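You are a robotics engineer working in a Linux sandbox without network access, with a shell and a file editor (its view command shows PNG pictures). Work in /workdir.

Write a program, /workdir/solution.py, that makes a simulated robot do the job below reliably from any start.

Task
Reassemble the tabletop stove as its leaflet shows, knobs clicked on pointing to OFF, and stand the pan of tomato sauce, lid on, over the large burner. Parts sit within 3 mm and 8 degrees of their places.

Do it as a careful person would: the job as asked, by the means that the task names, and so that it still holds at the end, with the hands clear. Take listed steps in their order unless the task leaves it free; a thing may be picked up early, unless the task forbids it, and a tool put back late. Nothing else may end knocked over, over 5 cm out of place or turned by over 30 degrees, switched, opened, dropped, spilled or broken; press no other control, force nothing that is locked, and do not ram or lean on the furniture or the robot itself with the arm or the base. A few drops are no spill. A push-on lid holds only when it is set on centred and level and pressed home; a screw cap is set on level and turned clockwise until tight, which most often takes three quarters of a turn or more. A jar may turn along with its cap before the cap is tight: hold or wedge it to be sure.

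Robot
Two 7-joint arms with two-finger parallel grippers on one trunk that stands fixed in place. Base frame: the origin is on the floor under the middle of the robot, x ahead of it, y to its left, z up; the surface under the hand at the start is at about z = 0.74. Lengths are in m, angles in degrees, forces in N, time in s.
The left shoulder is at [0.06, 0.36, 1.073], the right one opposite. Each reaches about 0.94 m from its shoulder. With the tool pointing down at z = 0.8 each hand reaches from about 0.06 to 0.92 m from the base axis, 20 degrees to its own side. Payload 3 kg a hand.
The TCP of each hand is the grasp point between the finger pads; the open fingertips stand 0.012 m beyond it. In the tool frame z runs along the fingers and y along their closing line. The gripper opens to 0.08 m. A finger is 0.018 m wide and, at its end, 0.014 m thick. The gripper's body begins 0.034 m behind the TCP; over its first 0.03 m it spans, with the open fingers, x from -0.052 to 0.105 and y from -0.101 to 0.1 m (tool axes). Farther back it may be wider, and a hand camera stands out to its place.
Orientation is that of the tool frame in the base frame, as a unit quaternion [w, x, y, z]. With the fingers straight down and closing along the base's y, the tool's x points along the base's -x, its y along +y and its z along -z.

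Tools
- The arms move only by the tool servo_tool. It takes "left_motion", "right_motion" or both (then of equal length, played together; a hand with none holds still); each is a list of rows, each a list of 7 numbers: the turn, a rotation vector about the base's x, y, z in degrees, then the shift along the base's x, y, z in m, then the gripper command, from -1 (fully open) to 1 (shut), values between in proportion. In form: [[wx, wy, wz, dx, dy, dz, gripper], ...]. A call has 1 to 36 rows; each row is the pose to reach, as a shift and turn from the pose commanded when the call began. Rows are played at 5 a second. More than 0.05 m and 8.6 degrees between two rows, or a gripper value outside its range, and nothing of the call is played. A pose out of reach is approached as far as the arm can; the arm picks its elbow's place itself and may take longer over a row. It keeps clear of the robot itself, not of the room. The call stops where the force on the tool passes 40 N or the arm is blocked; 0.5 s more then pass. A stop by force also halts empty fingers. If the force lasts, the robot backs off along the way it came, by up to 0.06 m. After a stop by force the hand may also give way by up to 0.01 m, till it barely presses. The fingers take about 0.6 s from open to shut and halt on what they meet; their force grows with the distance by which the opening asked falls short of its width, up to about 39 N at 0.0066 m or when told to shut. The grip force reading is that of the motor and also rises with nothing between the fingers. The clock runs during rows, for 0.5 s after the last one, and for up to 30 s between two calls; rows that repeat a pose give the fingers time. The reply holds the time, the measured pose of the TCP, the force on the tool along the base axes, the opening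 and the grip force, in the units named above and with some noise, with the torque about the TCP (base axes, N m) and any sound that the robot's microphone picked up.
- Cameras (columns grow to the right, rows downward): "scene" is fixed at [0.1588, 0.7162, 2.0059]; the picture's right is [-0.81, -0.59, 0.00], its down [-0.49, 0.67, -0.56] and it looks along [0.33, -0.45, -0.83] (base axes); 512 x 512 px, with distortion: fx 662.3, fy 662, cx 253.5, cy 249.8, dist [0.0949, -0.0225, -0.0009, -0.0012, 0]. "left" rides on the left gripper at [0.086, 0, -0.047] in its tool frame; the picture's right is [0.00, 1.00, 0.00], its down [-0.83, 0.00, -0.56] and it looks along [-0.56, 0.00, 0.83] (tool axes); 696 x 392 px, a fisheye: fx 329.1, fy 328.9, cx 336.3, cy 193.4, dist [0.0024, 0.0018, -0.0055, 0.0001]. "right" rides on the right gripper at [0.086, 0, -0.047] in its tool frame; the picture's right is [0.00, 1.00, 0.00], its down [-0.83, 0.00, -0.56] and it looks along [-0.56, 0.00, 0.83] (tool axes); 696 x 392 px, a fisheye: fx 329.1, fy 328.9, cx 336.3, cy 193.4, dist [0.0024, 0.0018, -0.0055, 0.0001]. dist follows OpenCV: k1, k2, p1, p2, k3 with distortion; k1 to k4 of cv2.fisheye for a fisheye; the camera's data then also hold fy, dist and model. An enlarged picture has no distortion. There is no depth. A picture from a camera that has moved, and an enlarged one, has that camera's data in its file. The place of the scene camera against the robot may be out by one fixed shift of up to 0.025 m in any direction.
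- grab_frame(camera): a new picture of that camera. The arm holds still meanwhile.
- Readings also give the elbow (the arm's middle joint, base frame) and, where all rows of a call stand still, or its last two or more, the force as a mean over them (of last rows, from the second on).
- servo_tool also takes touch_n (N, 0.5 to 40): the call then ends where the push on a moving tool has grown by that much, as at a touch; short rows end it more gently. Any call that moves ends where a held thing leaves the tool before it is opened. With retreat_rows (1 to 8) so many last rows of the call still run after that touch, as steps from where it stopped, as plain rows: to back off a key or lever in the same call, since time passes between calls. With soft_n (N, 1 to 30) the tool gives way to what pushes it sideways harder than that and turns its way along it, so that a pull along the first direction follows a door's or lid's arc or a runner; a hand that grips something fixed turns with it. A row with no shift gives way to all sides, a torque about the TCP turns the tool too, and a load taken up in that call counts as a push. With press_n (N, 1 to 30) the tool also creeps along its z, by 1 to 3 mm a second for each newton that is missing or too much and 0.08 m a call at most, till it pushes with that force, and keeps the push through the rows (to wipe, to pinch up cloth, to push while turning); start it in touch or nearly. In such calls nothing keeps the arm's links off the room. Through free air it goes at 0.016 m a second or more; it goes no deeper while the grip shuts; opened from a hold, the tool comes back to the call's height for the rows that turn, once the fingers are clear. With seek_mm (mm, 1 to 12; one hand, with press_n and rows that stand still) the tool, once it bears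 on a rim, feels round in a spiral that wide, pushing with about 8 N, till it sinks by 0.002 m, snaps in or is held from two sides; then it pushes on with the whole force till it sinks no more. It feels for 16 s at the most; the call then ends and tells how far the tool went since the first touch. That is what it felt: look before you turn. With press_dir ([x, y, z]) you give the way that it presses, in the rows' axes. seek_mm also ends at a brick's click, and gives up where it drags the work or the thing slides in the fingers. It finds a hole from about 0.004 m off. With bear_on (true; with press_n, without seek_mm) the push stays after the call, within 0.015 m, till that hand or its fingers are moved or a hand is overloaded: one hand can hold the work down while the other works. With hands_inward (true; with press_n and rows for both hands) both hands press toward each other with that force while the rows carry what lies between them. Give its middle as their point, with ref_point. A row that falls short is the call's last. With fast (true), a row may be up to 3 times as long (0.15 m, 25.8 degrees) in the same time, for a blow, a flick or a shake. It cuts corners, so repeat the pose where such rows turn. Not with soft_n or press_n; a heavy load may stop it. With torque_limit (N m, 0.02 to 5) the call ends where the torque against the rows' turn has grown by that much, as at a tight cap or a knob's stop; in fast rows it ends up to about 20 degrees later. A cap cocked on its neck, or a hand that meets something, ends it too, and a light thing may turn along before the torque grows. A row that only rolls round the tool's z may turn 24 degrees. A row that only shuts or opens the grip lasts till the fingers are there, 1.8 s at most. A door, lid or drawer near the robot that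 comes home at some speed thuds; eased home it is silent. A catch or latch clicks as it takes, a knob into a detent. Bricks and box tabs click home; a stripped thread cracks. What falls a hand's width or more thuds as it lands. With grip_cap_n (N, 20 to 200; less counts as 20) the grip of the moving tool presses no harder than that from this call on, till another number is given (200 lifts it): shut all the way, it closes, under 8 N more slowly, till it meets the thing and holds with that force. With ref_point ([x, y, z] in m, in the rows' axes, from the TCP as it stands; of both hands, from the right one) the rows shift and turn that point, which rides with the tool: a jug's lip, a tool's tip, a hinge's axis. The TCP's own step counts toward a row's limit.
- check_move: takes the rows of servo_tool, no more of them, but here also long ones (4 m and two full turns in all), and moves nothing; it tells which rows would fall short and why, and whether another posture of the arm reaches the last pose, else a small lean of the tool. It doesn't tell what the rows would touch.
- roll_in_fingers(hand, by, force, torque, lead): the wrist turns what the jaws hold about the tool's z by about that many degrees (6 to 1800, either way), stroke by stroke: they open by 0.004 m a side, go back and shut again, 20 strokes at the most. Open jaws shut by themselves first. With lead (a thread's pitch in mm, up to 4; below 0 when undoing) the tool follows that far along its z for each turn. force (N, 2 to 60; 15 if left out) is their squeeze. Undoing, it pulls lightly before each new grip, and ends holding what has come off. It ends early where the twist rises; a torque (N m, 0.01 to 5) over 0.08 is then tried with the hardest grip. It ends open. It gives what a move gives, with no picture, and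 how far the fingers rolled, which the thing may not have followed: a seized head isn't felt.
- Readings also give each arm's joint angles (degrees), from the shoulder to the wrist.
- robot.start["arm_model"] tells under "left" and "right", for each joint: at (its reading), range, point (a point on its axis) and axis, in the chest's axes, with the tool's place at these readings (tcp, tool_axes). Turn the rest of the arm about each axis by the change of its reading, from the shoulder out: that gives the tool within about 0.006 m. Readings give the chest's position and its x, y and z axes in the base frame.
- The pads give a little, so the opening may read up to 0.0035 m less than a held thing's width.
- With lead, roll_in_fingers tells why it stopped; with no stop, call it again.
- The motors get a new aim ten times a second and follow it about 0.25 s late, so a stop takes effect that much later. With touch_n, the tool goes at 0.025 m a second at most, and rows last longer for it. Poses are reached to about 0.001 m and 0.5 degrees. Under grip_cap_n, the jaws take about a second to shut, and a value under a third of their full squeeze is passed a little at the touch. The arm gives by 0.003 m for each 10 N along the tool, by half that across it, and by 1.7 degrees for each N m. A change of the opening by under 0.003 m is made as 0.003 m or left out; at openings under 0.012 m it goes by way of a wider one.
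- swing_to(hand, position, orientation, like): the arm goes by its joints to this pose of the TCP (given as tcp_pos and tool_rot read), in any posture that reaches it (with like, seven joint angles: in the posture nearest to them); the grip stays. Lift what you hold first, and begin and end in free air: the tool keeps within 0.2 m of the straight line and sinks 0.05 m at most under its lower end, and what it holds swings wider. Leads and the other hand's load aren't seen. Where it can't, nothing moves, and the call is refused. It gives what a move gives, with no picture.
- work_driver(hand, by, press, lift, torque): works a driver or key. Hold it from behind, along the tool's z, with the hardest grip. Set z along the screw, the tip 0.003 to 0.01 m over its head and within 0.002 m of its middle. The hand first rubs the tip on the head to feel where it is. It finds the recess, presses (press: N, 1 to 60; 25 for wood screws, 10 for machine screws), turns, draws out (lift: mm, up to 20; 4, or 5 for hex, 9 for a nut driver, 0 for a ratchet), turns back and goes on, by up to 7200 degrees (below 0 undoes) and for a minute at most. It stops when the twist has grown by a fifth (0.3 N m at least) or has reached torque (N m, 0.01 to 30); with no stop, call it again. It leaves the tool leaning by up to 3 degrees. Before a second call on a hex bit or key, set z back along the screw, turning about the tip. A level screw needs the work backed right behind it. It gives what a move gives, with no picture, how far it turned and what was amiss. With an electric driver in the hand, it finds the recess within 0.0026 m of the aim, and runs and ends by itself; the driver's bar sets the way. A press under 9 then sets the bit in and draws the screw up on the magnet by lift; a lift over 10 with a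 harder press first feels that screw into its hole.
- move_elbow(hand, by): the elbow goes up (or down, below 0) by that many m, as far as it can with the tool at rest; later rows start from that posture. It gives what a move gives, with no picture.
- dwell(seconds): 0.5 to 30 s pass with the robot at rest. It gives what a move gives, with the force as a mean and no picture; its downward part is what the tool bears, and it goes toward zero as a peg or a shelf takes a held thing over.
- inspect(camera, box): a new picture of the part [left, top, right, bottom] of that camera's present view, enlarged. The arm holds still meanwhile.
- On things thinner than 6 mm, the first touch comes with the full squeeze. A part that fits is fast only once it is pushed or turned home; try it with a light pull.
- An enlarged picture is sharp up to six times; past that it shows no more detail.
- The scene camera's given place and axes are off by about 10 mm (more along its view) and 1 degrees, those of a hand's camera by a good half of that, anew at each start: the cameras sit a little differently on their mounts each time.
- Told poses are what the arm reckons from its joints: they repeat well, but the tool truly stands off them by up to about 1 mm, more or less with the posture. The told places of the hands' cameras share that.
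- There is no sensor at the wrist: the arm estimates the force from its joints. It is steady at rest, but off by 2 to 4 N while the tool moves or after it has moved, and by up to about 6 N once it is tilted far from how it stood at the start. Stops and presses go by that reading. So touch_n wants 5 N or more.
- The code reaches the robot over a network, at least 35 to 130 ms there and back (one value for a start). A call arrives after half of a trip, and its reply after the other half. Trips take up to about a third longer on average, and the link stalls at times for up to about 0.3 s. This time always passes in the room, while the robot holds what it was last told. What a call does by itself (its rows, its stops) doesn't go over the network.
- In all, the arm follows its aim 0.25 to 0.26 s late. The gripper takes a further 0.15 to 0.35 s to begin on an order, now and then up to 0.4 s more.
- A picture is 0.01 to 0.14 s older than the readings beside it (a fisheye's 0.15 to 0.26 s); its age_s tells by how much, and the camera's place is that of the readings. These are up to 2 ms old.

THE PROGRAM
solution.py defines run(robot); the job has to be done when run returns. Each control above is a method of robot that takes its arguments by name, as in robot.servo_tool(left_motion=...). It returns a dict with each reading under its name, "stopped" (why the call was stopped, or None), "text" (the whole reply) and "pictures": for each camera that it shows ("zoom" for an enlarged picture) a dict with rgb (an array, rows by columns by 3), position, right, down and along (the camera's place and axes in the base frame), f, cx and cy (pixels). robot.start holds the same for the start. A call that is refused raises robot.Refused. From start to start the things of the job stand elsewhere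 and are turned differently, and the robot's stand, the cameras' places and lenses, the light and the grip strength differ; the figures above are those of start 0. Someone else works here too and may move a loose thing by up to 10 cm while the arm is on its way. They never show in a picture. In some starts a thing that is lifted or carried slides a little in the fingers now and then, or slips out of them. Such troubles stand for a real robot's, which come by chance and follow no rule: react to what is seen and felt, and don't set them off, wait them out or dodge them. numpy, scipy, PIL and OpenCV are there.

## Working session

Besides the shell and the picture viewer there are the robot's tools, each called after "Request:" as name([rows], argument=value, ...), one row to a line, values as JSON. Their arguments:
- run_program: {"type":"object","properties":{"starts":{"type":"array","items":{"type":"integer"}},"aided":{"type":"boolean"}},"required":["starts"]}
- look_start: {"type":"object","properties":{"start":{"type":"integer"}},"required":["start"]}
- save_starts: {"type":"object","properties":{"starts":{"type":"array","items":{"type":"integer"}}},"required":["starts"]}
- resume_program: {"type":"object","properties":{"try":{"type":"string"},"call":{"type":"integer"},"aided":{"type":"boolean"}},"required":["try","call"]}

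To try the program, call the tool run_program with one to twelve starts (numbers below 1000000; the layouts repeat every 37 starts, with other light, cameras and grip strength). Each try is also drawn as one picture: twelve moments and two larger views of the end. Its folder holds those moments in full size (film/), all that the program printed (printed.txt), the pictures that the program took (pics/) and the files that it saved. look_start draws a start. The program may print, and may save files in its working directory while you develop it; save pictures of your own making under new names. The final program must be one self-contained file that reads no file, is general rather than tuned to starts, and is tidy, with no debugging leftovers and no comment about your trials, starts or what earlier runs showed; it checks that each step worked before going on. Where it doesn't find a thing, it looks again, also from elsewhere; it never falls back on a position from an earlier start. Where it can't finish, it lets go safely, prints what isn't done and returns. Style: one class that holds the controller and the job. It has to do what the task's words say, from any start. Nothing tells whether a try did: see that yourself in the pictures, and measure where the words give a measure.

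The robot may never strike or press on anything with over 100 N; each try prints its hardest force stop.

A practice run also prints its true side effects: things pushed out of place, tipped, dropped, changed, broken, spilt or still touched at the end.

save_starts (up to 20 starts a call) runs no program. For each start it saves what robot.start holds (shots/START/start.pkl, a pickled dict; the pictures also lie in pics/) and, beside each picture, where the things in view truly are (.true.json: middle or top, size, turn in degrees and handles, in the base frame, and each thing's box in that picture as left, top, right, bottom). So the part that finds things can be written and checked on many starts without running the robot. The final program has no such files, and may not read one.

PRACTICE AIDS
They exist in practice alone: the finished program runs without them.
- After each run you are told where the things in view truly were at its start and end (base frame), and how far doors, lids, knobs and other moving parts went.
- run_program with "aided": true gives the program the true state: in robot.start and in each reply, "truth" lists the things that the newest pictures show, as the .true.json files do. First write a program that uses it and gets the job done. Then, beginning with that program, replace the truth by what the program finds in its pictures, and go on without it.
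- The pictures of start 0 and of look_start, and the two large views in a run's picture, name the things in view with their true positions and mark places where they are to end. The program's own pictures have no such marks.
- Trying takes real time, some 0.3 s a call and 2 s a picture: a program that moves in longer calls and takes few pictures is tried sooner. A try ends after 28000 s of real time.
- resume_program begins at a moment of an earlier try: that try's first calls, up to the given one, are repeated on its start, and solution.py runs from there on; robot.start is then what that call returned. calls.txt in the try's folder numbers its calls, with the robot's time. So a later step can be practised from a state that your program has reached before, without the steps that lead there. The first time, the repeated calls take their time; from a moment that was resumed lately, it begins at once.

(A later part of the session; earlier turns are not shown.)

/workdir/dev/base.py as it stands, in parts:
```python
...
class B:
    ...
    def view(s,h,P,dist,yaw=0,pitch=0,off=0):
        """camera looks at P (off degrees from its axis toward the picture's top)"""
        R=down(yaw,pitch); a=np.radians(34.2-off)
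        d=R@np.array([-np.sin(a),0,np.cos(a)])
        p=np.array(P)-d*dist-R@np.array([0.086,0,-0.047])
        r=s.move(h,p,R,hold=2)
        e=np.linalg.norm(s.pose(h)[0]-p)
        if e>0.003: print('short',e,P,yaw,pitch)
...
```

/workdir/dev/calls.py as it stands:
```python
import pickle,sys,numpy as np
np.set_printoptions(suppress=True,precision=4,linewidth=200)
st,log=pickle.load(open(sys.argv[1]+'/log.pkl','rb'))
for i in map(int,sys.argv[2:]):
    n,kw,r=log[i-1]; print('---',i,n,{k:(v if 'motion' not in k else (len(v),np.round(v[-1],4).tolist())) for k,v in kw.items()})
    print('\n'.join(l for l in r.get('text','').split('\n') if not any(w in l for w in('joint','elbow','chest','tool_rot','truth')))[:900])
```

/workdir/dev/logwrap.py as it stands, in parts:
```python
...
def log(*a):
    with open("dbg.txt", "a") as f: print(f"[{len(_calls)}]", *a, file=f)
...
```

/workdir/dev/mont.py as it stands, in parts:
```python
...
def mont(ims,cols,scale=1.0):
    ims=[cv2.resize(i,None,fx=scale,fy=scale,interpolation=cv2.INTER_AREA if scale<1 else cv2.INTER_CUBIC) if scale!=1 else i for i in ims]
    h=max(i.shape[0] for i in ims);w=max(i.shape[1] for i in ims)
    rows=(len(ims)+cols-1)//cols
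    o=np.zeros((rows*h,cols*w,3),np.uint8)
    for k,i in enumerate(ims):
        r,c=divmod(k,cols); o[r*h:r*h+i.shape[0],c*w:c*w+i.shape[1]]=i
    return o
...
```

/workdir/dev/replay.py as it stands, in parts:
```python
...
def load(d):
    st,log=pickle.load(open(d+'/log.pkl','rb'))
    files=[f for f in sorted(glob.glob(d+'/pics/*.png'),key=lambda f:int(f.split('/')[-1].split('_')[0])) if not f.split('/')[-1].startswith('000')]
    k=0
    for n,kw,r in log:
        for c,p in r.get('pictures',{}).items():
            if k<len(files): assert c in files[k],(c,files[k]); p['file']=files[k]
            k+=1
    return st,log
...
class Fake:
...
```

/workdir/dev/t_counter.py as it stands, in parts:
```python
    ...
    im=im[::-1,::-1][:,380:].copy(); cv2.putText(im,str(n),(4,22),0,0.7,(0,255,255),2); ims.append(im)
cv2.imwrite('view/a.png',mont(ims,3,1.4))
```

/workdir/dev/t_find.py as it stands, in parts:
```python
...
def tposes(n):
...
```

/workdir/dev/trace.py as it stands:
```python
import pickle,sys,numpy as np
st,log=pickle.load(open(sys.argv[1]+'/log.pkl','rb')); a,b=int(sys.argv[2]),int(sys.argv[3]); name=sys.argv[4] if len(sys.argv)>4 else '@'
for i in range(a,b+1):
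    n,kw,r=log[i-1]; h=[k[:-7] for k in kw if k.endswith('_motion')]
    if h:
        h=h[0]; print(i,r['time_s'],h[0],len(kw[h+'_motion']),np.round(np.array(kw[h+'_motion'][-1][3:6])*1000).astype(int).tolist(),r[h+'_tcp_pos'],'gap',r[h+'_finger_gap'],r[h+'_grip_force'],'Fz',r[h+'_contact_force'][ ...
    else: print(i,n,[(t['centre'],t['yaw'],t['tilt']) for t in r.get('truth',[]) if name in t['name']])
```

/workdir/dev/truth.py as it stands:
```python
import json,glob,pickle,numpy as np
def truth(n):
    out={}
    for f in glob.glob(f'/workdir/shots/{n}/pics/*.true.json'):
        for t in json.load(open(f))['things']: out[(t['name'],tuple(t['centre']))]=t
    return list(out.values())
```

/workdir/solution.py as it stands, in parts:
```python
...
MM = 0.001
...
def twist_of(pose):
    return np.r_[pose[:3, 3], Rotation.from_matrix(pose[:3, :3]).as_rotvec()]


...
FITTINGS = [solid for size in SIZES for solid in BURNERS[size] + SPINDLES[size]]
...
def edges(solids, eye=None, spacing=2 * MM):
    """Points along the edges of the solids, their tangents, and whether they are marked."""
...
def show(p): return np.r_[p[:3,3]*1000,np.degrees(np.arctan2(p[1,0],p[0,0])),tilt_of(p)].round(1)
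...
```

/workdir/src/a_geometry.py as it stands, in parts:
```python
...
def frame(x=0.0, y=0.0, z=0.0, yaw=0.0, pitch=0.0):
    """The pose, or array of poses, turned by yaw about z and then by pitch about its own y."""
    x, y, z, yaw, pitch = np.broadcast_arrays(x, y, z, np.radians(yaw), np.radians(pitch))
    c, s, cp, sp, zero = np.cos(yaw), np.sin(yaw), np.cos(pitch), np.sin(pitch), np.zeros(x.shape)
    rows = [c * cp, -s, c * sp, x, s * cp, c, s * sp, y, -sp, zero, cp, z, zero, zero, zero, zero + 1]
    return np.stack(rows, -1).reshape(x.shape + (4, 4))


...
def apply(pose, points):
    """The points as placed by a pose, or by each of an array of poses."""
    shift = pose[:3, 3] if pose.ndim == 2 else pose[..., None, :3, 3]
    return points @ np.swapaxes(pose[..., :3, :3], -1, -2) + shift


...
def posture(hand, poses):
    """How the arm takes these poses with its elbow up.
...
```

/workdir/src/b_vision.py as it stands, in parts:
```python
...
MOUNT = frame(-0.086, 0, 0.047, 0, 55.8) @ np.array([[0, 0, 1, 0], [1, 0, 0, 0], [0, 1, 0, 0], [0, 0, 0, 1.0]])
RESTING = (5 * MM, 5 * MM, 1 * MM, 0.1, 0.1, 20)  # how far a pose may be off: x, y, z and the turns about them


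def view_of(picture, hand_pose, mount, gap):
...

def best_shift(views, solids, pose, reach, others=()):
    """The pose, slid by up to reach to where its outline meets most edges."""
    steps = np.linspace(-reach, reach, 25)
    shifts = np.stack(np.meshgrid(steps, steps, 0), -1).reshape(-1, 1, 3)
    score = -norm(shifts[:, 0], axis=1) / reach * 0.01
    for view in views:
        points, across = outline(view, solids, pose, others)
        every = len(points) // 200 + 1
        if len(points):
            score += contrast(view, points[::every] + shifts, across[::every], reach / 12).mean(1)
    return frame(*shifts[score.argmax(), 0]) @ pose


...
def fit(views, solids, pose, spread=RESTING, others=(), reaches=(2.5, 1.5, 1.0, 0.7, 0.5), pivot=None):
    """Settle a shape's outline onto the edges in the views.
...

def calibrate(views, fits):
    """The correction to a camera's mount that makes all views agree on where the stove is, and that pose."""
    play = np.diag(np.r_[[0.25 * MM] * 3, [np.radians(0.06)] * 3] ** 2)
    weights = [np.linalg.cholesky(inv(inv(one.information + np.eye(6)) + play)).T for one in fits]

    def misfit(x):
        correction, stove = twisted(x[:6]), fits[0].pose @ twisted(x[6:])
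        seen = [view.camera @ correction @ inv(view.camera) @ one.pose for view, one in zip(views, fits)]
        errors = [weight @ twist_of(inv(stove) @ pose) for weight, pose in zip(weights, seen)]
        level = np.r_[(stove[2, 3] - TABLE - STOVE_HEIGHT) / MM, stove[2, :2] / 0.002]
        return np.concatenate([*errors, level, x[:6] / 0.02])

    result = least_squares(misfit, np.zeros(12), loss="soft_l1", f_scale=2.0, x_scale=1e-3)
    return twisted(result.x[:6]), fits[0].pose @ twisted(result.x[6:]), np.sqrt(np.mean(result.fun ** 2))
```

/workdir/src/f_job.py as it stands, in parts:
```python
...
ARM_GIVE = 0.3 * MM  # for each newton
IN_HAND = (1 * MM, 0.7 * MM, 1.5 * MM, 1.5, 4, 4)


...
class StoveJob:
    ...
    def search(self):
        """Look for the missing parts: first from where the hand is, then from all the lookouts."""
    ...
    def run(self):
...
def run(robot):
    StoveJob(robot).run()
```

```bash
cd /workdir && cat > dev/t_views.py <<'EOF'
from t_find import *
S=[[p for k,p in tposes(n) if k=='stove'][0] for n in range(37)]
S+=[frame(0.66,-0.14,0.79,-10),frame(0.66,-0.14,0.79,10),frame(0.56,-0.08,0.79,10),frame(0.66,-0.08,0.79,10)]
def facing(point,distance,yaw,pitch):
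    t=frame(yaw=yaw,pitch=pitch); return frame(*point-apply(t@MOUNT,np.array([0,0,distance])))@t
for spec in eval(sys.argv[1]):
    y,d,yaw,pitch=spec; out=[]
    for h,side in (('left',1),('right',-1)):
        P=np.array([facing(apply(s,np.array([-0.01,side*y,0])),d,side*yaw,pitch) for s in S]); sl=posture(h,P).slack
        out+=[h,sl[:37].min().round(1),sl[37:].round(1)]
    print(spec,*out,P[0,2,3].round(3))
EOF
python3 dev/t_views.py "[(-0.07,0.22,-20,0),(0.09,0.2,-20,25),(0.07,0.22,55,0),(0.12,0.2,-100,0),(0.0,0.22,-190,12),(0.07,0.32,-110,0),(0.12,0.2,-20,10),(0.12,0.2,30,20),(0.09,0.2,10,15),(0.12,0.2,-100,15),(0.07,0.2,100,20),(0.07,0.2,55,20),(0.07,0.2,-60,-8),(0.07,0.2,-20,-10)]"
```

```text
(-0.07, 0.22, -20, 0) left 3.6 [2.6 0.6 8.5 4.7] right 8.5 [8.5 8.5 8.5 8.5] 0.925
(0.09, 0.2, -20, 25) left -1.3 [-4.8 -2.4  7.4  0.7] right 6.7 [7.5 6.1 6.8 4.5] 0.908
(0.07, 0.22, 55, 0) left 2.2 [2.7 2.5 2.3 3. ] right 4.5 [5.2 5.3 4.2 4.7] 0.925
(0.12, 0.2, -100, 0) left 8.5 [8.5 8.5 8.5 8.5] right 8.5 [8.5 8.5 8.5 8.5] 0.908
(0.0, 0.22, -190, 12) left 2.3 [3.5 3.6 1.9 2.8] right 0.6 [1.2 1.2 0.7 1.5] 0.93
(0.07, 0.32, -110, 0) left 8.5 [6.8 8.5 8.5 8.5] right 8.5 [8.5 8.5 8.5 8.5] 1.008
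(0.12, 0.2, -20, 10) left 4.6 [5.1 5.6 4.1 5.2] right 3.7 [4.2 4.7 3.8 4.9] 0.911
(0.12, 0.2, 30, 20) left 5.0 [3.6 6.1 4.5 5.8] right 4.8 [5.6 6.2 4.9 6.1] 0.91
(0.09, 0.2, 10, 15) left 5.3 [2.5 5.  4.7 6. ] right 4.5 [5.2 5.6 4.5 5.7] 0.911
(0.12, 0.2, -100, 15) left 4.3 [5.7 5.3 3.9 4.6] right 2.6 [2.9 3.3 2.9 3.7] 0.911
(0.07, 0.2, 100, 20) left 0.2 [-0.  -0.1  0.5  0.8] right 1.2 [1.9 2.1 1.1 2. ] 0.91
(0.07, 0.2, 55, 20) left 3.8 [5.1 4.8 3.3 4.6] right 3.8 [4.5 4.8 3.7 4.8] 0.91
(0.07, 0.2, -60, -8) left 1.3 [2.5 2.2 0.9 1.9] right 0.8 [1.4 1.6 0.7 1.6] 0.904
(0.07, 0.2, -20, -10) left 0.9 [1.9 1.7 0.5 1.2] right -0.2 [ 0.2  0.4 -0.2  0.6] 0.902
```

```bash
cd /workdir && sed -n '/large crown \[.*->/,/medium crown \[.*->/p' runs/014_start5/dbg.txt | cut -c1-130 | head -24;  sed -n '/large crown \[.*->/,/medium crown \[.*->/p' runs/014_start7/dbg.txt | cut -c1-130 | grep -v "above\|close\|gap"| head -50; grep -h "CHECK tube" runs/014_start{5,7}/dbg.txt
```

```text
[98] 204s large crown [691.6 385.5 740.   20.8   0. ] -> place left [1. 4.] [  0.664   0.042   0.821 -23.116   3.989] 1.4
[102]    above [691.6 386.  739.8  20.5   0. ] 0.72 348
[103]    short 0.3 off [ 0.4 -0.2] push 2.5
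[104]    close [691.4 385.5 740.3  20.4   0.1] 0.77 319 off [-0.6 -0.4  0.1]
[105]    gap 0.0595 of 0.06
[109]    hold [0.1 0.1 0.2] [-0.   0.   0.1] 0.7 308
[109]    base [ 0.3 -0.1  0.2] 0.85 225
[111]    hold [-0.  0.  0.] [ 0.  -0.  -0.1] 0.71 309
[111]    base [-0.1 -0.1  0.2] 0.76 407
[112]    short 2.8 off [1.1 0. ] push 5.4
[113]    eased 2.8 -0.1
[117]    base [ 0.2 -0.   0.1] 0.84 141
[117]    CHECK large crown [ 0.9 -0.7  0.7] [-2.4  1.2  0.5] 0.41 316
[117] 239s medium crown [868.6 246.4 740.  -60.7   0. ] -> place left [-31.  -8.] [ 0.654 -0.104  0.822 26.861 -8.023] 2.8
[95] 202s large crown [731.  336.2 740.   12.4   0. ] -> place left [62.  4.] [ 0.679  0.041  0.821 44.36   4.003] 1.3
[101]    short 0.6 off [0.  0.1] push -0.4
[107]    hold [-0.3 -0.1  0.6] [ 0.  -0.   0.1] 0.7 314
[107]    base [ 0.3 -0.5  0.6] 0.82 242
[109]    hold [-0. -0. -0.] [ 0.1  0.  -0.1] 0.69 314
[109]    base [ 0.1 -0.1 -0.2] 0.76 439
[110]    short 2.6 off [0.1 0.1] push 4.7
[111]    eased 2.9 0.7
[115]    base [-0.1  0.  -0.1] 0.74 142
[115]    CHECK large crown [0.8 0.5 1.7] [-0.1 -5.  -0.4] 0.65 328
[115] TROUBLE the large crown does not sit right
[118] 244s large crown [679.1  40.2 808.1  -5.9   5. ] -> place left [-6. -1.] [ 0.679  0.04   0.821 -5.522  3.98 ] 1.2
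[121]    short 0.5 off [-0.2 -0.6] push -0.2
[127]    hold [-0.1 -0.1  0.1] [-0.3  0.1  0.1] 0.69 321
[127]    base [-0.1 -0.2 -0.2] 0.84 243
[129]    hold [-0.1  0.   0.1] [ 0.  -0.  -0.1] 0.71 321
[129]    base [ 0.1  0.1 -0. ] 0.77 447
[130]    short 2.8 off [ 0.5 -0.5] push 5.3
[131]    eased 3.1 0.5
[135]    base [-0.1 -0.1  0.2] 0.78 151
[135]    CHECK large crown [ 0.8 -0.5  1.7] [-3.4 -3.5  0. ] 0.67 322
[135] TROUBLE the large crown does not sit right
[138] 273s large crown [678.9  39.  808.1  -5.4   4.9] -> place left [-46.  -1.] [  0.679   0.039   0.821 -45.56    3.968] 1.2
[141]    short 0.2 off [-0.2 -0.2] push -0.5
[147]    hold [ 0.1 -0.1  0.3] [-0.1  0.  -0. ] 0.72 313
[147]    base [ 0.1  0.1 -0.1] 0.76 239
[149]    hold [-0.1 -0.   0.1] [ 0.   0.1 -0.2] 0.7 313
[149]    base [-0.1  0.1 -0. ] 0.74 438
[150]    short 0.4 off [ 0.3 -0.5] push 3.3
[154]    base [0.1 0.  0.2] 0.69 146
[154]    CHECK large crown [ 0.3 -0.5 -0.1] [0.  0.2 0. ] 0.66 316
[154] 297s medium crown [895.6 277.8 740.  -11.8   0. ] -> place left [-172.   20.] [   0.66    -0.106    0.823 -165.678   20.03 ]
[56]    CHECK tube [ 0.1 -0.2  0.1] [ 0.2 -0.2 -0. ] 0.88 61
[81]    CHECK tube [ 0.1 -0.4 -0. ] [-0.1  0.5 -0. ] 0.9 61
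[98]    CHECK tube [-0.4  0.1  0.1] [-0.   0.5  0. ] 0.84 61
[57]    CHECK tube [-0.2  0.3  0.1] [-0.2  0.5 -0. ] 0.88 61
[74]    CHECK tube [0.8 0.1 0.1] [ 0.2 -0.4 -0. ] 0.89 61
[95]    CHECK tube [0.1 0.4 0. ] [ 0.1  0.3 -0. ] 0.84 61
```

```bash
cd /workdir && sed -n '/swing/,$p' runs/014_start27/dbg.txt | cut -c1-130 | grep -v "close\|gap"; cat > dev/stats.py <<'EOF'
import sys,re,numpy as np
from collections import defaultdict
np.set_printoptions(suppress=True,precision=2,linewidth=200)
C=defaultdict(list);S=defaultdict(list);H=defaultdict(list);N=defaultdict(list);B=defaultdict(list)
num=lambda s:[float(x) for x in re.findall(r'-?\d+\.?\d*',s)]
for d in sys.argv[1:]:
    kind=None;sh=[];holding=False
    for l in open(d+'/dbg.txt'):
        m=re.search(r'\ds (.*?) \[.*->',l)
        if m: kind=m[1].split()[-1]; sh=[]; holding=False
        if ' gap ' in l: holding=True
        if 'short' in l and holding: sh.append(num(l.split('short')[1])[0])
        if ' hold ' in l: H[kind].append(num(l.split('hold')[1]))
        if ' base ' in l and num(l.split('base')[1])[4]>=60: B[kind].append(num(l.split('base')[1])[3])
        if ' close ' in l: N[kind].append(num(l.split('close')[1])[5])
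        if 'CHECK' in l: C[kind].append(num(l.split('CHECK')[1])); S[kind].append(sh[-1] if kind!='knob' else sh[-2])
q=lambda a:np.percentile(a,[0,5,50,95,100])
for k in C:
    c=np.array(C[k]); print(k,len(c),'xy',q(np.hypot(c[:,0],c[:,1]))[2:],'z',q(c[:,2]),'tilt',q(np.hypot(c[:,3],c[:,4]))[2:],'yaw',q(abs(c[:,5]))[2:],'found',q(c[:,6])[:3])
    print('     short',q(S[k]),'holdfound',q(np.array(H[k])[:,6])[:3],'near',q(N[k])[:3],'base',q(B[k])[:3] if B[k] else '')
EOF
python3 dev/stats.py runs/014_start*
```

```text
[346] swing [ 819.1 -452.9  740.   -91.     0. ] -39 1.4
[351]    above [ 817.7 -452.3  740.7  -91.3    0.1] 0.77 427
[352]    short 0.4 off [-0.1 -0.5] push 1.0
[357]    swung [ 816.4 -451.4  740.6 -130.4    0.1] guess [ 817.7 -452.3  740.7 -130.3    0.1] 0.75 426
[357] 653s pan [ 816.4 -451.4  740.6 -130.4    0.1] -> place right [-130.   33.] [  0.565   0.109   0.874 115.531  32.956] 2.2
[360]    base [0.7 1.3 0. ] 0.82 87
[364]    above [ 816.9 -451.9  740.4 -130.1    0.1] 0.74 279
[365]    short 1.0 off [ 0.4 -0.6] push 3.1
[375]    hold [ 1.   0.2 -0.4] [-0.   0.8  0.2] 0.85 168
[375]    base [ 0. -0.  0.] 0.0 0
[377]    hold [ 0.2  0.1 -0.2] [-0.1  0.1 -0. ] 0.83 168
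[377]    base [ 0. -0.  0.] 0.0 0
[378]    short -0.2 off [-0.1  0.8] push 2.3
[382]    base [ 0. -0.  0.] 0.0 0
[382]    CHECK pan [ 0.2 -0.2  0.2] [0.  0.2 0.1] 0.81 333
[382] 718s lid [ 677.4 -450.5  740.    -0.     0. ] -> place right [-0.  4.] [ 0.609  0.022  0.918 -4.4    3.937] 0.9
[385]    above [ 674.6 -450.2  740.8   -0.     0. ] 0.77 277
[386]    short 0.9 off [-0.2 -0.1] push 1.1
[392]    hold [0.1 0.1 0.8] [-0.  -0.  -0.1] 0.83 178
[392]    base [ 0.4 -0.6 -0.2] 0.74 265
[394]    hold [-0.  -0.1  0.1] [ 0.  -0.   0.1] 0.8 160
[394]    base [ 1.3 -0.2 -0.9] 0.66 387
[395]    short 4.3 off [0.3 0.4] push 11.4
[396]    eased 4.2 2.3
[398]    ! stopped in row 7 (right hand): the force on the tool changed by as much as was asked; the commanded pose now lies on th
[398]    short 4.3 off [0.5 0.9] push 2.6
[401]    short 0.6 off [0.6 0.2] push 1.1
[405]    base [ 0.9 -1.7  0.3] 0.5 141
[405]    CHECK lid [-0.8  1.9 -0.2] [ 0.2  0.1 -0. ] 0.85 277
[405] TROUBLE the lid does not sit right
[405] 771s lid [609.7  21.2 881.7  -4.4   0. ] -> place left [-64.   4.] [  0.611   0.019   0.918 -64.434   3.854] 0.3
[408]    above [608.7  20.8 881.6  -4.4   0. ] 0.81 277
[409]    short 0.3 off [ 0.1 -0.3] push 1.1
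[414]    hold [ 0.2  0.  -0.1] [-0. -0. -0.] 0.78 182
[414]    base [-1.3 -0.7  0.3] 0.72 266
[416]    hold [0.1 0.2 0. ] [-0.1  0.  -0.1] 0.83 182
[416]    base [ 0.1 -0.  -0. ] 0.62 409
[417]    short -0.2 off [0.2 0. ] push 2.7
[421]    base [-0.2  0.3 -0.2] 0.55 98
[421]    CHECK lid [-0.1 -0.4 -0.1] [0.2 0.2 0. ] 0.83 277
tube 21 xy [0.57 0.92 1.  ] z [0.  0.  0.1 0.1 0.1] tilt [0.42 0.58 0.67] yaw [0. 0. 0.] found [0.83 0.84 0.88]
     short [-0.8 -0.6  0.   0.1  0.2] holdfound [0.8  0.81 0.9 ] near [0.87 0.88 0.93] base [0.64 0.68 0.79]
crown 23 xy [0.57 1.12 1.2 ] z [-0.2 -0.2  0.   1.6  1.7] tilt [0.3  4.66 5.  ] yaw [0.3  1.41 1.9 ] found [0.41 0.58 0.66]
     short [-0.1  -0.09  0.3   2.78  2.8 ] holdfound [0.39 0.66 0.71] near [0.72 0.74 0.78] base [0.6 0.7 0.8]
cap 21 xy [0.41 1.08 1.24] z [-1.1 -0.3  0.   0.3  0.3] tilt [0.63 1.5  4.28] yaw [0. 0. 0.] found [0.89 0.89 0.94]
     short [-1.1 -0.7 -0.1  0.3  2.9] holdfound [0.58 0.73 0.84] near [0.   0.72 0.84] base [0.45 0.56 0.67]
knob 21 xy [0.3  0.71 1.17] z [-0.9 -0.5 -0.1  0.1  0.2] tilt [0.61 0.91 1.02] yaw [0.2 0.4 0.9] found [0.76 0.76 0.8 ]
     short [0.2 0.2 1.  1.4 1.5] holdfound [0.71 0.78 0.88] near [0.76 0.77 0.8 ] base [0.65 0.66 0.78]
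stand 21 xy [0.5  0.82 0.85] z [-0.2 -0.1  0.   0.2  0.3] tilt [0.1 0.2 0.2] yaw [0.1 0.3 0.5] found [0.81 0.83 0.85]
     short [-0.4 -0.3  0.   0.3  0.4] holdfound [0.47 0.79 0.87] near [0.83 0.87 0.89] base [0.64 0.71 0.78]
pan 6 xy [0.5  1.18 1.36] z [-0.2  -0.18  0.15  0.28  0.3 ] tilt [0.2  0.33 0.36] yaw [0.25 0.38 0.4 ] found [0.81 0.81 0.82]
     short [-0.9  -0.88 -0.5  -0.2  -0.2 ] holdfound [0.8  0.81 0.83] near [0.76 0.76 0.79] base [0.82 0.82 0.85]
lid 7 xy [0.41 1.59 2.06] z [-0.5  -0.44 -0.2  -0.13 -0.1 ] tilt [0.22 0.29 0.3 ] yaw [0. 0. 0.] found [0.83 0.83 0.85]
     short [-0.8  -0.68 -0.2   0.39  0.6 ] holdfound [0.78 0.79 0.82] near [0.77 0.78 0.8 ] base [0.5  0.55 0.72]
```

```bash
cd /workdir && python3 - <<'EOF'
import pickle,re
for n in (2,27,5,7,3,20):
    d=f'runs/014_start{n}'; st,log=pickle.load(open(d+'/log.pkl','rb')); L=open(d+'/dbg.txt').read().split('\n')
    seeks=[i for i,(nm,kw,r) in enumerate(log,1) if 'seek_mm' in kw]
    blocks=re.split(r'\n(?=\[\d+\] \d+s )','\n'.join(L))
    for b in blocks[1:]:
        sh=[float(l.split('short')[1].split()[0]) for l in b.split('\n') if 'short' in l]
        if max(sh,default=0)>1.6:
            ls=b.split('\n'); print(n,ls[0][:120]); 
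            for l in ls[1:]:
                if re.search('hold|base|short|CHECK|TROU',l) : print('    ',re.sub(r' +',' ',l)[:80])
    for i in seeks: print('  seek',i,[l for l in log[i-1][2]['text'].split('\n') if 'went' in l],log[i-1][2]['stopped'])
    for i,(nm,kw,r) in enumerate(log,1):
        if r.get('stopped') and 'as was asked' not in r['stopped'] and 'left the tool' not in r['stopped']: print('  STOP',i,r['stopped'])
EOF
```

```text
2 [139] 302s medium crown [881.5 305.1 740.  -37.3   0. ] -> place left [173.  16.] [   0.615   -0.114    0.822 -153.891  
     [142] short 0.4 off [-0.2 0.4] push 1.8
     [149] hold [ 0.6 -0.1 -2.6] [-0.4 -0.5 1.4] 0.77 246
     [149] base [0.8 0.3 0.1] 0.81 165
     [151] hold [ 0. -0. -0.] [-0.1 -0. 0.3] 0.78 246
     [151] base [-0.1 0. 0.1] 0.81 297
     [152] short 5.9 off [ 1.5 -0.7] push 1.8
     [154] short 6.2 off [ 1.3 -0.7] push 1.5
     [157] short 5.0 off [ 0.7 -0.9] push 10.5
     [159] TROUBLE the medium crown does not go into its place
     [163] hold [-1.3 0.1 0.1] [-0.6 -8.6 -0.5] 0.84 257
     [164] short 0.0 off [ 0.3 -0.5] push 2.7
2 [183] 381s small cap [ 754.7 -294.2  740.    -0.     0. ] -> place right [-30.   4.] [  0.608  -0.258   0.835 -23.833   
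     [188] short 0.4 off [0.7 0.1] push 0.4
     [195] hold [-0.8 -0.2 0.5] [-0.1 0. -0.1] 0.58 53
     [195] base [ 0.3 -0.6 0.9] 0.67 221
     [197] hold [ 0.2 0.1 -0.2] [0. 0.1 0. ] 0.58 53
     [197] base [ 0. 0. -0.1] 0.64 331
     [198] short 3.0 off [-0. -0.5] push 2.3
     [200] short 2.9 off [1.1 0.3] push 2.3
     [204] base [ 0.3 0.1 -0.2] 0.7 101
     [204] CHECK small cap [0.5 0.1 0.3] [ 0.1 0.2 -0. ] 0.89 74
2 [316] 593s stand [775.2 222.7 740.    5.3   0. ] -> place left [-130.    4.] [   0.648   -0.088    0.844 -139.021    4.0
     [320] short -0.0 off [0.7 0.3] push -0.2
     [327] hold [-0.9 -0.2 2. ] [0.3 0.8 0. ] 0.47 288
     [327] base [ 0.4 1. -0.8] 0.64 87
     [329] hold [0.1 0.1 1.5] [-0.3 1.1 0. ] 0.52 313
     [329] base [0. 0. 0.4] 0.77 138
     [330] short 3.5 off [1.1 0.6] push 9.3
     [333] short 3.6 off [ 0.3 -0.6] push 8.6
     [337] short 3.1 off [-0.8 -0.8] push 6.0
     [339] TROUBLE the stand does not go into its place
     [344] hold [ 1. 0. -3.6] [0. 0.2 0.1] 0.92 292
     [345] short 0.2 off [ 0.3 -0.7] push 2.4
2 [392] 741s pan [ 917.2 -442.5  740.3 -130.8    0. ] -> place right [-131.   33.] [  0.601   0.127   0.873 105.974  33.00
     [395] base [ 0. -0.5 0.8] 0.84 111
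     [400] short 1.7 off [-0.2 -0.6] push 2.4
     [411] hold [ 1.5 0.5 -0.9] [-0.5 1.1 -0.2] 0.82 155
     [411] base [ 0. -0. 0.] 0.0 0
     [413] hold [ 0.3 0.1 -0.3] [-0. 0.2 0.1] 0.8 156
     [413] base [ 0. -0. 0.] 0.0 0
     [414] short -0.9 off [-0.3 -0.1] push 0.8
     [418] base [ 0. -0. 0.] 0.0 0
     [418] CHECK pan [-0.3 0.3 -0.2] [0.1 0.2 0. ] 0.84 304
  seek 155 ['the left tool went since the first touch: [-0.0015, 0.0005, -0.0032]'] stopped in row 3 (left hand): it sank and bears again, or is held from two sides; the commanded pose is now the measured one
  seek 335 ['the left tool went since the first touch: [-0.0012, -0.0003, -0.0003]'] None
  STOP 155 stopped in row 3 (left hand): it sank and bears again, or is held from two sides; the commanded pose is now the measured one
27 [58] 134s tube [780.2  53.8 740.    0.    0. ] -> place left [150.   4.] [  0.621  -0.124   0.821 145.68    3.981] 1.3
     [62] short -0.9 off [ 0.9 -0.4] push 0.4
     [69] hold [-0.3 -0.1 0.4] [0.1 0.1 0.1] 0.89 52
     [69] base [ 0.1 -0.1 0.2] 0.79 278
     [71] hold [-0.4 -0. 0.2] [0.2 0. 0.1] 0.87 52
     [71] base [ 0. -0. -0.] 0.8 469
     [72] short 11.9 off [ 0.6 -0.9] push 0.5
     [74] short 11.7 off [ 1. -0.1] push 0.4
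     [77] short -0.8 off [-0.2 -0.1] push -0.4
     [81] base [ 0.1 0. -0.1] 0.77 262
     [81] CHECK tube [ 0.6 -0.4 -0. ] [-0.2 -0.2 0. ] 0.91 61
27 [382] 718s lid [ 677.4 -450.5  740.    -0.     0. ] -> place right [-0.  4.] [ 0.609  0.022  0.918 -4.4    3.937] 0.9
     [386] short 0.9 off [-0.2 -0.1] push 1.1
     [392] hold [0.1 0.1 0.8] [-0. -0. -0.1] 0.83 178
     [392] base [ 0.4 -0.6 -0.2] 0.74 265
     [394] hold [-0. -0.1 0.1] [ 0. -0. 0.1] 0.8 160
     [394] base [ 1.3 -0.2 -0.9] 0.66 387
     [395] short 4.3 off [0.3 0.4] push 11.4
     [398] short 4.3 off [0.5 0.9] push 2.6
     [401] short 0.6 off [0.6 0.2] push 1.1
     [405] base [ 0.9 -1.7 0.3] 0.5 141
     [405] CHECK lid [-0.8 1.9 -0.2] [ 0.2 0.1 -0. ] 0.85 277
     [405] TROUBLE the lid does not sit right
  seek 75 ['the left tool went since the first touch: [-0.0016, 0.0002, -0.0005]'] stopped in row 3 (left hand): it sank and bears again, or is held from two sides; the commanded pose is now the measured one
  seek 399 ['the right tool went since the first touch: [0.0012, -0.002, -0.0037]'] None
  STOP 75 stopped in row 3 (left hand): it sank and bears again, or is held from two sides; the commanded pose is now the measured one
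5 [56] 133s tube [782.6 -48.4 740.   -0.    0. ] -> place right [40. -0.] [ 0.647 -0.248  0.821 36.809  0.013] 1.6
     [62] short -0.5 off [-0. 0.3] push 1.8
     [69] hold [ 0.4 -0. -0.1] [-0.1 -0.1 -0. ] 0.89 53
     [69] base [-0.2 0.4 -0.7] 0.85 271
     [71] hold [-0.1 0. -0. ] [0.2 0.3 0. ] 0.81 53
     [71] base [-0. -0.1 0. ] 0.8 498
     [72] short 11.9 off [0.8 0.8] push 0.4
     [74] short 12.1 off [0.3 0.6] push 1.3
     [77] short -0.2 off [ 0.4 -0.3] push 1.7
     [81] base [-0. -0. 0.] 0.83 243
     [81] CHECK tube [ 0.1 -0.4 -0. ] [-0.1 0.5 -0. ] 0.9 61
5 [98] 204s large crown [691.6 385.5 740.   20.8   0. ] -> place left [1. 4.] [  0.664   0.042   0.821 -23.116   3.989] 1.
     [103] short 0.3 off [ 0.4 -0.2] push 2.5
     [109] hold [0.1 0.1 0.2] [-0. 0. 0.1] 0.7 308
     [109] base [ 0.3 -0.1 0.2] 0.85 225
     [111] hold [-0. 0. 0.] [ 0. -0. -0.1] 0.71 309
     [111] base [-0.1 -0.1 0.2] 0.76 407
     [112] short 2.8 off [1.1 0. ] push 5.4
     [117] base [ 0.2 -0. 0.1] 0.84 141
     [117] CHECK large crown [ 0.9 -0.7 0.7] [-2.4 1.2 0.5] 0.41 316
  seek 75 ['the right tool went since the first touch: [-0.0002, -0.0009, -0.0121]'] stopped in row 3 (right hand): it sank and bears again, or is held from two sides; the commanded pose is now the measured one
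  STOP 75 stopped in row 3 (right hand): it sank and bears again, or is held from two sides; the commanded pose is now the measured one
  STOP 231 stopped in row 1 (right hand): the force on the tool passed its limit at 40 N (the readings are from after the stop); the commanded pose is now the measured one
7 [95] 202s large crown [731.  336.2 740.   12.4   0. ] -> place left [62.  4.] [ 0.679  0.041  0.821 44.36   4.003] 1.3
     [101] short 0.6 off [0. 0.1] push -0.4
     [107] hold [-0.3 -0.1 0.6] [ 0. -0. 0.1] 0.7 314
     [107] base [ 0.3 -0.5 0.6] 0.82 242
     [109] hold [-0. -0. -0.] [ 0.1 0. -0.1] 0.69 314
     [109] base [ 0.1 -0.1 -0.2] 0.76 439
     [110] short 2.6 off [0.1 0.1] push 4.7
     [115] base [-0.1 0. -0.1] 0.74 142
     [115] CHECK large crown [0.8 0.5 1.7] [-0.1 -5. -0.4] 0.65 328
     [115] TROUBLE the large crown does not sit right
7 [118] 244s large crown [679.1  40.2 808.1  -5.9   5. ] -> place left [-6. -1.] [ 0.679  0.04   0.821 -5.522  3.98 ] 1.2
     [121] short 0.5 off [-0.2 -0.6] push -0.2
     [127] hold [-0.1 -0.1 0.1] [-0.3 0.1 0.1] 0.69 321
     [127] base [-0.1 -0.2 -0.2] 0.84 243
     [129] hold [-0.1 0. 0.1] [ 0. -0. -0.1] 0.71 321
     [129] base [ 0.1 0.1 -0. ] 0.77 447
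     [130] short 2.8 off [ 0.5 -0.5] push 5.3
     [135] base [-0.1 -0.1 0.2] 0.78 151
     [135] CHECK large crown [ 0.8 -0.5 1.7] [-3.4 -3.5 0. ] 0.67 322
     [135] TROUBLE the large crown does not sit right
7 [172] 329s small crown [815.8 376.7 740.   61.3   0. ] -> place left [-129.   20.] [  0.646  -0.248   0.823 164.305  20.
     [176] short 0.2 off [ 0.6 -0.2] push 0.4
     [182] hold [-0.4 0. -0. ] [-0.4 -6.8 0.2] 0.39 216
     [182] base [ 0.5 0.2 -0. ] 0.79 157
     [184] hold [-0.9 -0. 0.3] [-0.7 -4. -1.2] 0.42 224
     [184] base [-0. -0.1 -0. ] 0.73 264
     [185] short 22.8 off [-0. -0.3] push 1.0
     [187] short 22.7 off [ 0.3 -0.3] push 2.1
     [190] short 6.2 off [0.6 0.2] push 1.2
     [191] TROUBLE the small crown does not go into its place
     [195] hold [ 1. 0.1 -3. ] [ 0.4 -1.9 2.2] 0.81 223
     [196] short 0.6 off [ 0. -0.5] push 5.1
  seek 188 ['the left tool went since the first touch: [-0.0031, 0.0007, -0.0166]'] stopped in row 3 (left hand): it sank and bears again, or is held from two sides; the commanded pose is now the measured one
  STOP 188 stopped in row 3 (left hand): it sank and bears again, or is held from two sides; the commanded pose is now the measured one
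3 [160] 330s small crown [ 419.9 -160.1  740.    48.7    0. ] -> place right [39. -0.] [ 0.662 -0.258  0.82  -6.099  0.033
     [165] short -0.0 off [ 0.9 -0.1] push 0.9
     [172] hold [-0.1 0.1 0.1] [ 0. -0.3 0.2] 0.67 212
     [172] base [ 0.6 -1. 0.8] 0.83 230
     [174] hold [-0.1 -0. 0. ] [ 0. 0. -0.1] 0.69 211
     [174] base [0. 0.1 0. ] 0.8 436
     [175] short 17.7 off [-0. 0.] push 1.1
     [177] short 0.4 off [-0. 0.7] push 4.6
     [181] base [-0.1 0.2 0.1] 0.75 159
     [181] CHECK small crown [ 0. 0.4 -0. ] [0.1 0.1 0.2] 0.6 231
20 [205] 398s knob [ 479.1 -478.7  740.   -43.8    0. ] -> place right [136.  -0.] [  0.517  -0.242   0.819 174.58   -0.003
     [209] short 0.3 off [0.4 0.2] push 0.3
     [215] hold [-0.6 -0.1 -1.4] [ 0.2 -1.8 -0.3] 0.91 76
     [215] base [ 1.1 0.2 -0.6] 0.73 100
     [217] hold [ 0.1 0. -0.1] [0. 0.1 0. ] 0.89 76
     [217] base [ 0.3 -0. 0.5] 0.66 145
     [218] short 11.5 off [0.1 0.5] push 1.1
     [220] short 0.9 off [-0.4 0.1] push 5.3
     [221] short -0.4 off [-0.6 0.4] push -2.4
     [225] base [-0.5 0. -0. ] 0.97 29
     [225] CHECK knob [-0.7 -0.1 -0.3] [ 0. 0.4 -0.3] 0.78 109
```

```bash
cd /workdir && python3 - <<'EOF'
p='src/b_vision.py'; s=open(p).read()
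def rep(a,b):
    global s
    assert s.count(a)==1,(a,s.count(a)); s=s.replace(a,b)
rep('''def best_shift(views, solids, pose, reach, others=()):
    """The pose, slid by up to reach to where its outline meets most edges."""
    steps = np.linspace(-reach, reach, 25)
    shifts = np.stack(np.meshgrid(steps, steps, 0), -1).reshape(-1, 1, 3)
''','''def best_shift(views, solids, pose, reach, others=(), axes=np.eye(3)[:2]):
    """The pose, slid along two axes by up to reach to where its outline meets most edges."""
    steps = np.linspace(-reach, reach, 25)
    shifts = np.stack(np.meshgrid(steps, steps), -1).reshape(-1, 1, 2) @ axes
''')
rep('''def calibrate(views, fits):''','''def fit_held(view, solids, hold):
    """Fit a part between the fingers, where it may have slid or swivelled since it was last seen."""
    best = fit([view], solids, view.hand @ hold, IN_HAND, pivot=view.hand)
    to_beat = best.found + 0.04
    for swivel in range(-18, 19, 6):
        guess = best_shift([view], solids, view.hand @ frame(z=-2 * MM, pitch=swivel) @ hold, 8 * MM, axes=view.hand[:3, :3].T[::2])
        other = fit([view], solids, guess, np.multiply(IN_HAND, (2, 1, 2, 1, 1, 1)), pivot=view.hand)
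        if other.found > to_beat and other.points > 0.8 * best.points:
            best, to_beat = other, other.found
    return best


def fit_stove(view, guess):
    """Fit the stove in the view of a camera whose place on its mount is not known well yet."""
    guesses = [best_shift([view], FITTINGS, frame(z=height * MM) @ guess, 0.03) for height in range(-18, 19, 6)]
    fits = [fit([view], FITTINGS, pose, (0.01, 0.01, 0.01, 1, 1, 3), reaches=(5, 4, 3, 2.5, 1.5, 1, 0.7, 0.5)) for pose in guesses]
    return max(fits, key=lambda one: one.found)


def calibrate(views, fits):''')
rep('''# how far a pose may be off: x, y, z and the turns about them
''','''# how far a pose may be off: x, y, z and the turns about them
IN_HAND = (1 * MM, 0.7 * MM, 1.5 * MM, 1.5, 4, 4)
''')
open(p,'w').write(s)
p='src/f_job.py'; s=open(p).read()
rep('''IN_HAND = (1 * MM, 0.7 * MM, 1.5 * MM, 1.5, 4, 4)
''','')
open(p,'w').write(s)
EOF
cat > dev/t_hold.py <<'EOF'
# replays a run with its own solution.py, and compares the narrow in-hand fit with fit_held
from replay import *
import replay
NEW=dict(globals())
def rerun(d,hook):
    src=open(d+'/solution.py').read().split('# ---- development only')[0]
    G={}; exec(src,G); R=Fake(d); G['log']=lambda *a:None; G['show']=show
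    job=G['StoveJob'](R); R.job=job; hook(G,job,R)
    try: job.run()
    except Done: pass
    except G['Trouble'] as t: print('end',t)
def hook(G,job,R):
    old=G['fit']
    def fit2(views,solids,pose,*a,**k):
        r=old(views,solids,pose,*a,**k)
        if k.get('pivot') is views[0].hand if views else False:
            v=views[0]; hold=inv(v.hand)@pose; t0=time.time(); n=fit_held(v,solids,hold); dt=time.time()-t0
            dd=twist_of(inv(r.pose)@n.pose)
            if norm(dd[:3])>1e-5 or r.found<0.6:
                c=apply(n.pose,np.array([0,0,0.01])); T=min([t for t in R.log[R.i-1][2]['truth'] if job.held.part.kind.split()[-1] in t['name']],key=lambda t:norm(c-t['centre']))
                print(R.i,job.held.part.kind,'narrow',show(r.pose).round(1),round(r.found,2),'wide',show(n.pose).round(1),round(n.found,2),'true',T['centre'],T['yaw'],T['tilt'],T['foot_top_z'],f'{dt:.1f}s')
        return r
    G['fit']=fit2
if __name__=='__main__':
    for d in sys.argv[1:]: print(d); rerun(d,hook)
EOF
(python3 dev/t_hold.py runs/014_start{2,20} > /tmp/a.txt 2>&1 & python3 dev/t_hold.py runs/014_start{7,5} > /tmp/b.txt 2>&1; wait); cat /tmp/a.txt /tmp/b.txt | sed 's/  */ /g'; python3 dev/trace.py runs/014_start5 229 233
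```

```text
runs/014_start2
195 small cap narrow [ 607.4 -257.6 865.4 6.3 0.3] 0.58 wide [ 607.3 -257.5 862. 6.4 0.1] 0.94 true [0.608, -0.257, 0.866] -102.0 0 [0.861, 0.871] 0.1s
197 small cap narrow [ 608.2 -257.6 830.5 6.3 0.2] 0.58 wide [ 607.9 -257.5 827.3 6.3 0.2] 0.89 true [0.608, -0.257, 0.832] -102.0 0 [0.827, 0.837] 0.2s
253 knob narrow [ 505.9 -251. 809.2 -4.3 0.3] 0.89 wide [ 505.6 -251. 809.3 -4.3 1.2] 0.93 true [0.499, -0.381, 0.752] -57.0 0 [0.74, 0.765] 0.2s
273 knob narrow [ 515.3 -105.8 810.4 -4.4 0.9] 0.87 wide [ 515. -105.8 810.6 -4.3 1.7] 0.92 true [0.516, -0.106, 0.823] -94.0 1 [0.81, 0.836] 0.2s
327 stand narrow [ 619.2 -112.5 837.1 -4. 0.7] 0.47 wide [ 620.8 -110.8 831.9 -4. 4.4] 0.85 true [0.619, -0.113, 0.858] -94.0 4 [0.825, 0.891] 0.8s
329 stand narrow [ 618.8 -112.6 800.6 -4. 1.1] 0.52 wide [ 619.8 -111.7 794.7 -4. 3.7] 0.82 true [0.618, -0.113, 0.821] -94.0 4 [0.789, 0.852] 0.7s
runs/014_start20
143 medium crown narrow [ 631.7 -107.8 830. -4.9 0.3] 0.73 wide [ 631.8 -107.7 830.3 -4.9 0.1] 0.8 true [0.627, -0.106, 0.839] -95.0 0 [0.829, 0.848] 0.3s
238 knob narrow [543.2 46.7 809.6 -5.9 1.8] 0.81 wide [543.1 46.7 809.7 -6. 2.2] 0.86 true [0.544, 0.047, 0.822] -96.0 2 [0.809, 0.835] 0.2s
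end there is no way to carry the pan
runs/014_start7
182 small crown narrow [ 649. -248.6 863.7 -5.2 6.8] 0.39 wide [ 650.9 -249.1 860.1 -5.6 0.6] 0.74 true [0.646, -0.249, 0.869] -94.0 1 [0.859, 0.879] 0.3s
184 small crown narrow [ 650.7 -249.4 829.9 -6.7 4.3] 0.42 wide [ 653.3 -250.5 826.1 -5.2 7.3] 0.76 true [0.648, -0.25, 0.835] -95.0 7 [0.822, 0.847] 0.3s
runs/014_start5
229 413.6 r 16 [1, 1, -71] [0.4562, -0.538, 0.7654] gap 0.0192 0.1 Fz 0.7  
230 inspect []
231 414.8 r 3 [0, 0, 0] [0.4565, -0.5385, 0.7658] gap 0.0112 25.7 Fz 0.6 stopped in row 1 (right hand): the force on the tool passed  
232 415.8 r 2 [0, 0, 20] [0.4561, -0.5388, 0.7852] gap 0.0112 25.5 Fz -1.4  
233 416.8 r 2 [0, 0, 56] [0.4568, -0.5388, 0.8418] gap 0.0112 25.6 Fz -0.7  
```

```bash
cd /workdir && cat > dev/pic.py <<'EOF'
from replay import *
ims=[]
for a in sys.argv[3:]:
    d,ii=a.split(':'); st,L=load('runs/'+d)
    for i in map(int,ii.split(',')):
        p=list(L[i-1][2]['pictures'].values())[0]; im=cv2.imread(p['file'])[::-1,::-1]; im=((im/255.)**0.7*255).astype(np.uint8); cv2.putText(im,f'{d} {i}',(5,25),0,0.8,(0,255,255),2); ims.append(im)
cv2.imwrite('view/a.png',mont(ims,int(sys.argv[1]),float(sys.argv[2])))
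EOF
python3 dev/pic.py 3 0.6 014_start5:230 014_start27:392,394; python3 dev/calls.py runs/014_start5 231; grep -A8 "^\[22[0-9]\] .*s knob" runs/014_start5/dbg.txt | head -6; grep -B1 -A1 "swing\|found pan" runs/014_start20/dbg.txt | cut -c1-120 | head -24
```

```text
--- 231 servo_tool {'right_motion': (3, [0.0, 0.0, 0.0, 0.0, 0.0, 0.0, 1.0])}
time_s: 414.8
left_tcp_pos: [0.3603, 0.5799, 1.0503]
left_contact_force: [0.1, -1.3, 0.7]
left_mean force: [-0.05, -0.93, 0.23]
left_moment: [-0.07, -0.02, 0.04]
left_finger_gap: 0.0474
left_grip_force: 0.1
right_tcp_pos: [0.4565, -0.5385, 0.7658]
right_contact_force: [-1.7, -0.3, 0.6]
right_mean force: [-1.33, -0.21, 1.83]
right_moment: [0.02, -0.16, -0.06]
right_finger_gap: 0.0112
right_grip_force: 25.7
stops so far: 1, the hardest at 40 N
stopped in row 1 (right hand): the force on the tool passed its limit at 40 N (the readings are from after the stop); the commanded pose is now the measured one
[225] 404s knob [ 455.8 -538.6  740.    83.2    0. ] -> place right [83. -0.] [ 0.545 -0.242  0.818 -3.264 -0.016] 1.7
[228]    above [ 455.9 -537.9  739.5   82.8    0. ] 0.94 107
[229]    short 0.2 off [ 0.3 -0.1] push 0.0
[230]    close [ 455.7 -538.1  739.6   83.2    0.1] 0.78 92 off [-0.2  0.6 -0.1]
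[231]    ! stopped in row 1 (right hand): the force on the tool passed its limit at 40 N (the readings are from after the stop); the commanded pose is now the measured one None
[231]    gap 0.0112 of 0.0112
[40] found medium crown [936.2 275.1 741.5  -1.1   0. ] 0.75 0.26
[40] found pan [ 910.9 -454.9  739.9  -93.6    0. ] 0.63 0.26
[40] 82s tube [811.9  15.4 740.   -0.    0. ] -> place left [150.  16.] [  0.618  -0.252   0.823 154.623  16.   ] 1.7
--
[341]    CHECK stand [-0.1  0.1 -0.1] [-0.1 -0.  -0.3] 0.86 503
[341] swing [ 910.9 -454.9  740.   -93.6    0. ] -42 inf
[341] swing [ 910.9 -454.9  740.   -93.6    0. ] -39 inf
[341] swing [ 910.9 -454.9  740.   -93.6    0. ] -36 inf
[341] swing [ 910.9 -454.9  740.   -93.6    0. ] -33 inf
[341] swing [ 910.9 -454.9  740.   -93.6    0. ] -30 inf
[341] swing [ 910.9 -454.9  740.   -93.6    0. ] -27 inf
[341] swing [ 910.9 -454.9  740.   -93.6    0. ] -24 inf
[341] swing [ 910.9 -454.9  740.   -93.6    0. ] -21 inf
[341] swing [ 910.9 -454.9  740.   -93.6    0. ] -18 inf
[341] swing [ 910.9 -454.9  740.   -93.6    0. ] -15 inf
[341] swing [ 910.9 -454.9  740.   -93.6    0. ] -12 inf
[341] swing [ 910.9 -454.9  740.   -93.6    0. ] -9 inf
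[341] swing [ 910.9 -454.9  740.   -93.6    0. ] -6 inf
[341] swing [ 910.9 -454.9  740.   -93.6    0. ] -3 inf
[341] TROUBLE there is no way to carry the pan
[344] swing [ 910.9 -454.9  740.   -93.6    0. ] -42 inf
[344] swing [ 910.9 -454.9  740.   -93.6    0. ] -39 inf
[344] swing [ 910.9 -454.9  740.   -93.6    0. ] -36 inf
[344] swing [ 910.9 -454.9  740.   -93.6    0. ] -33 inf
```

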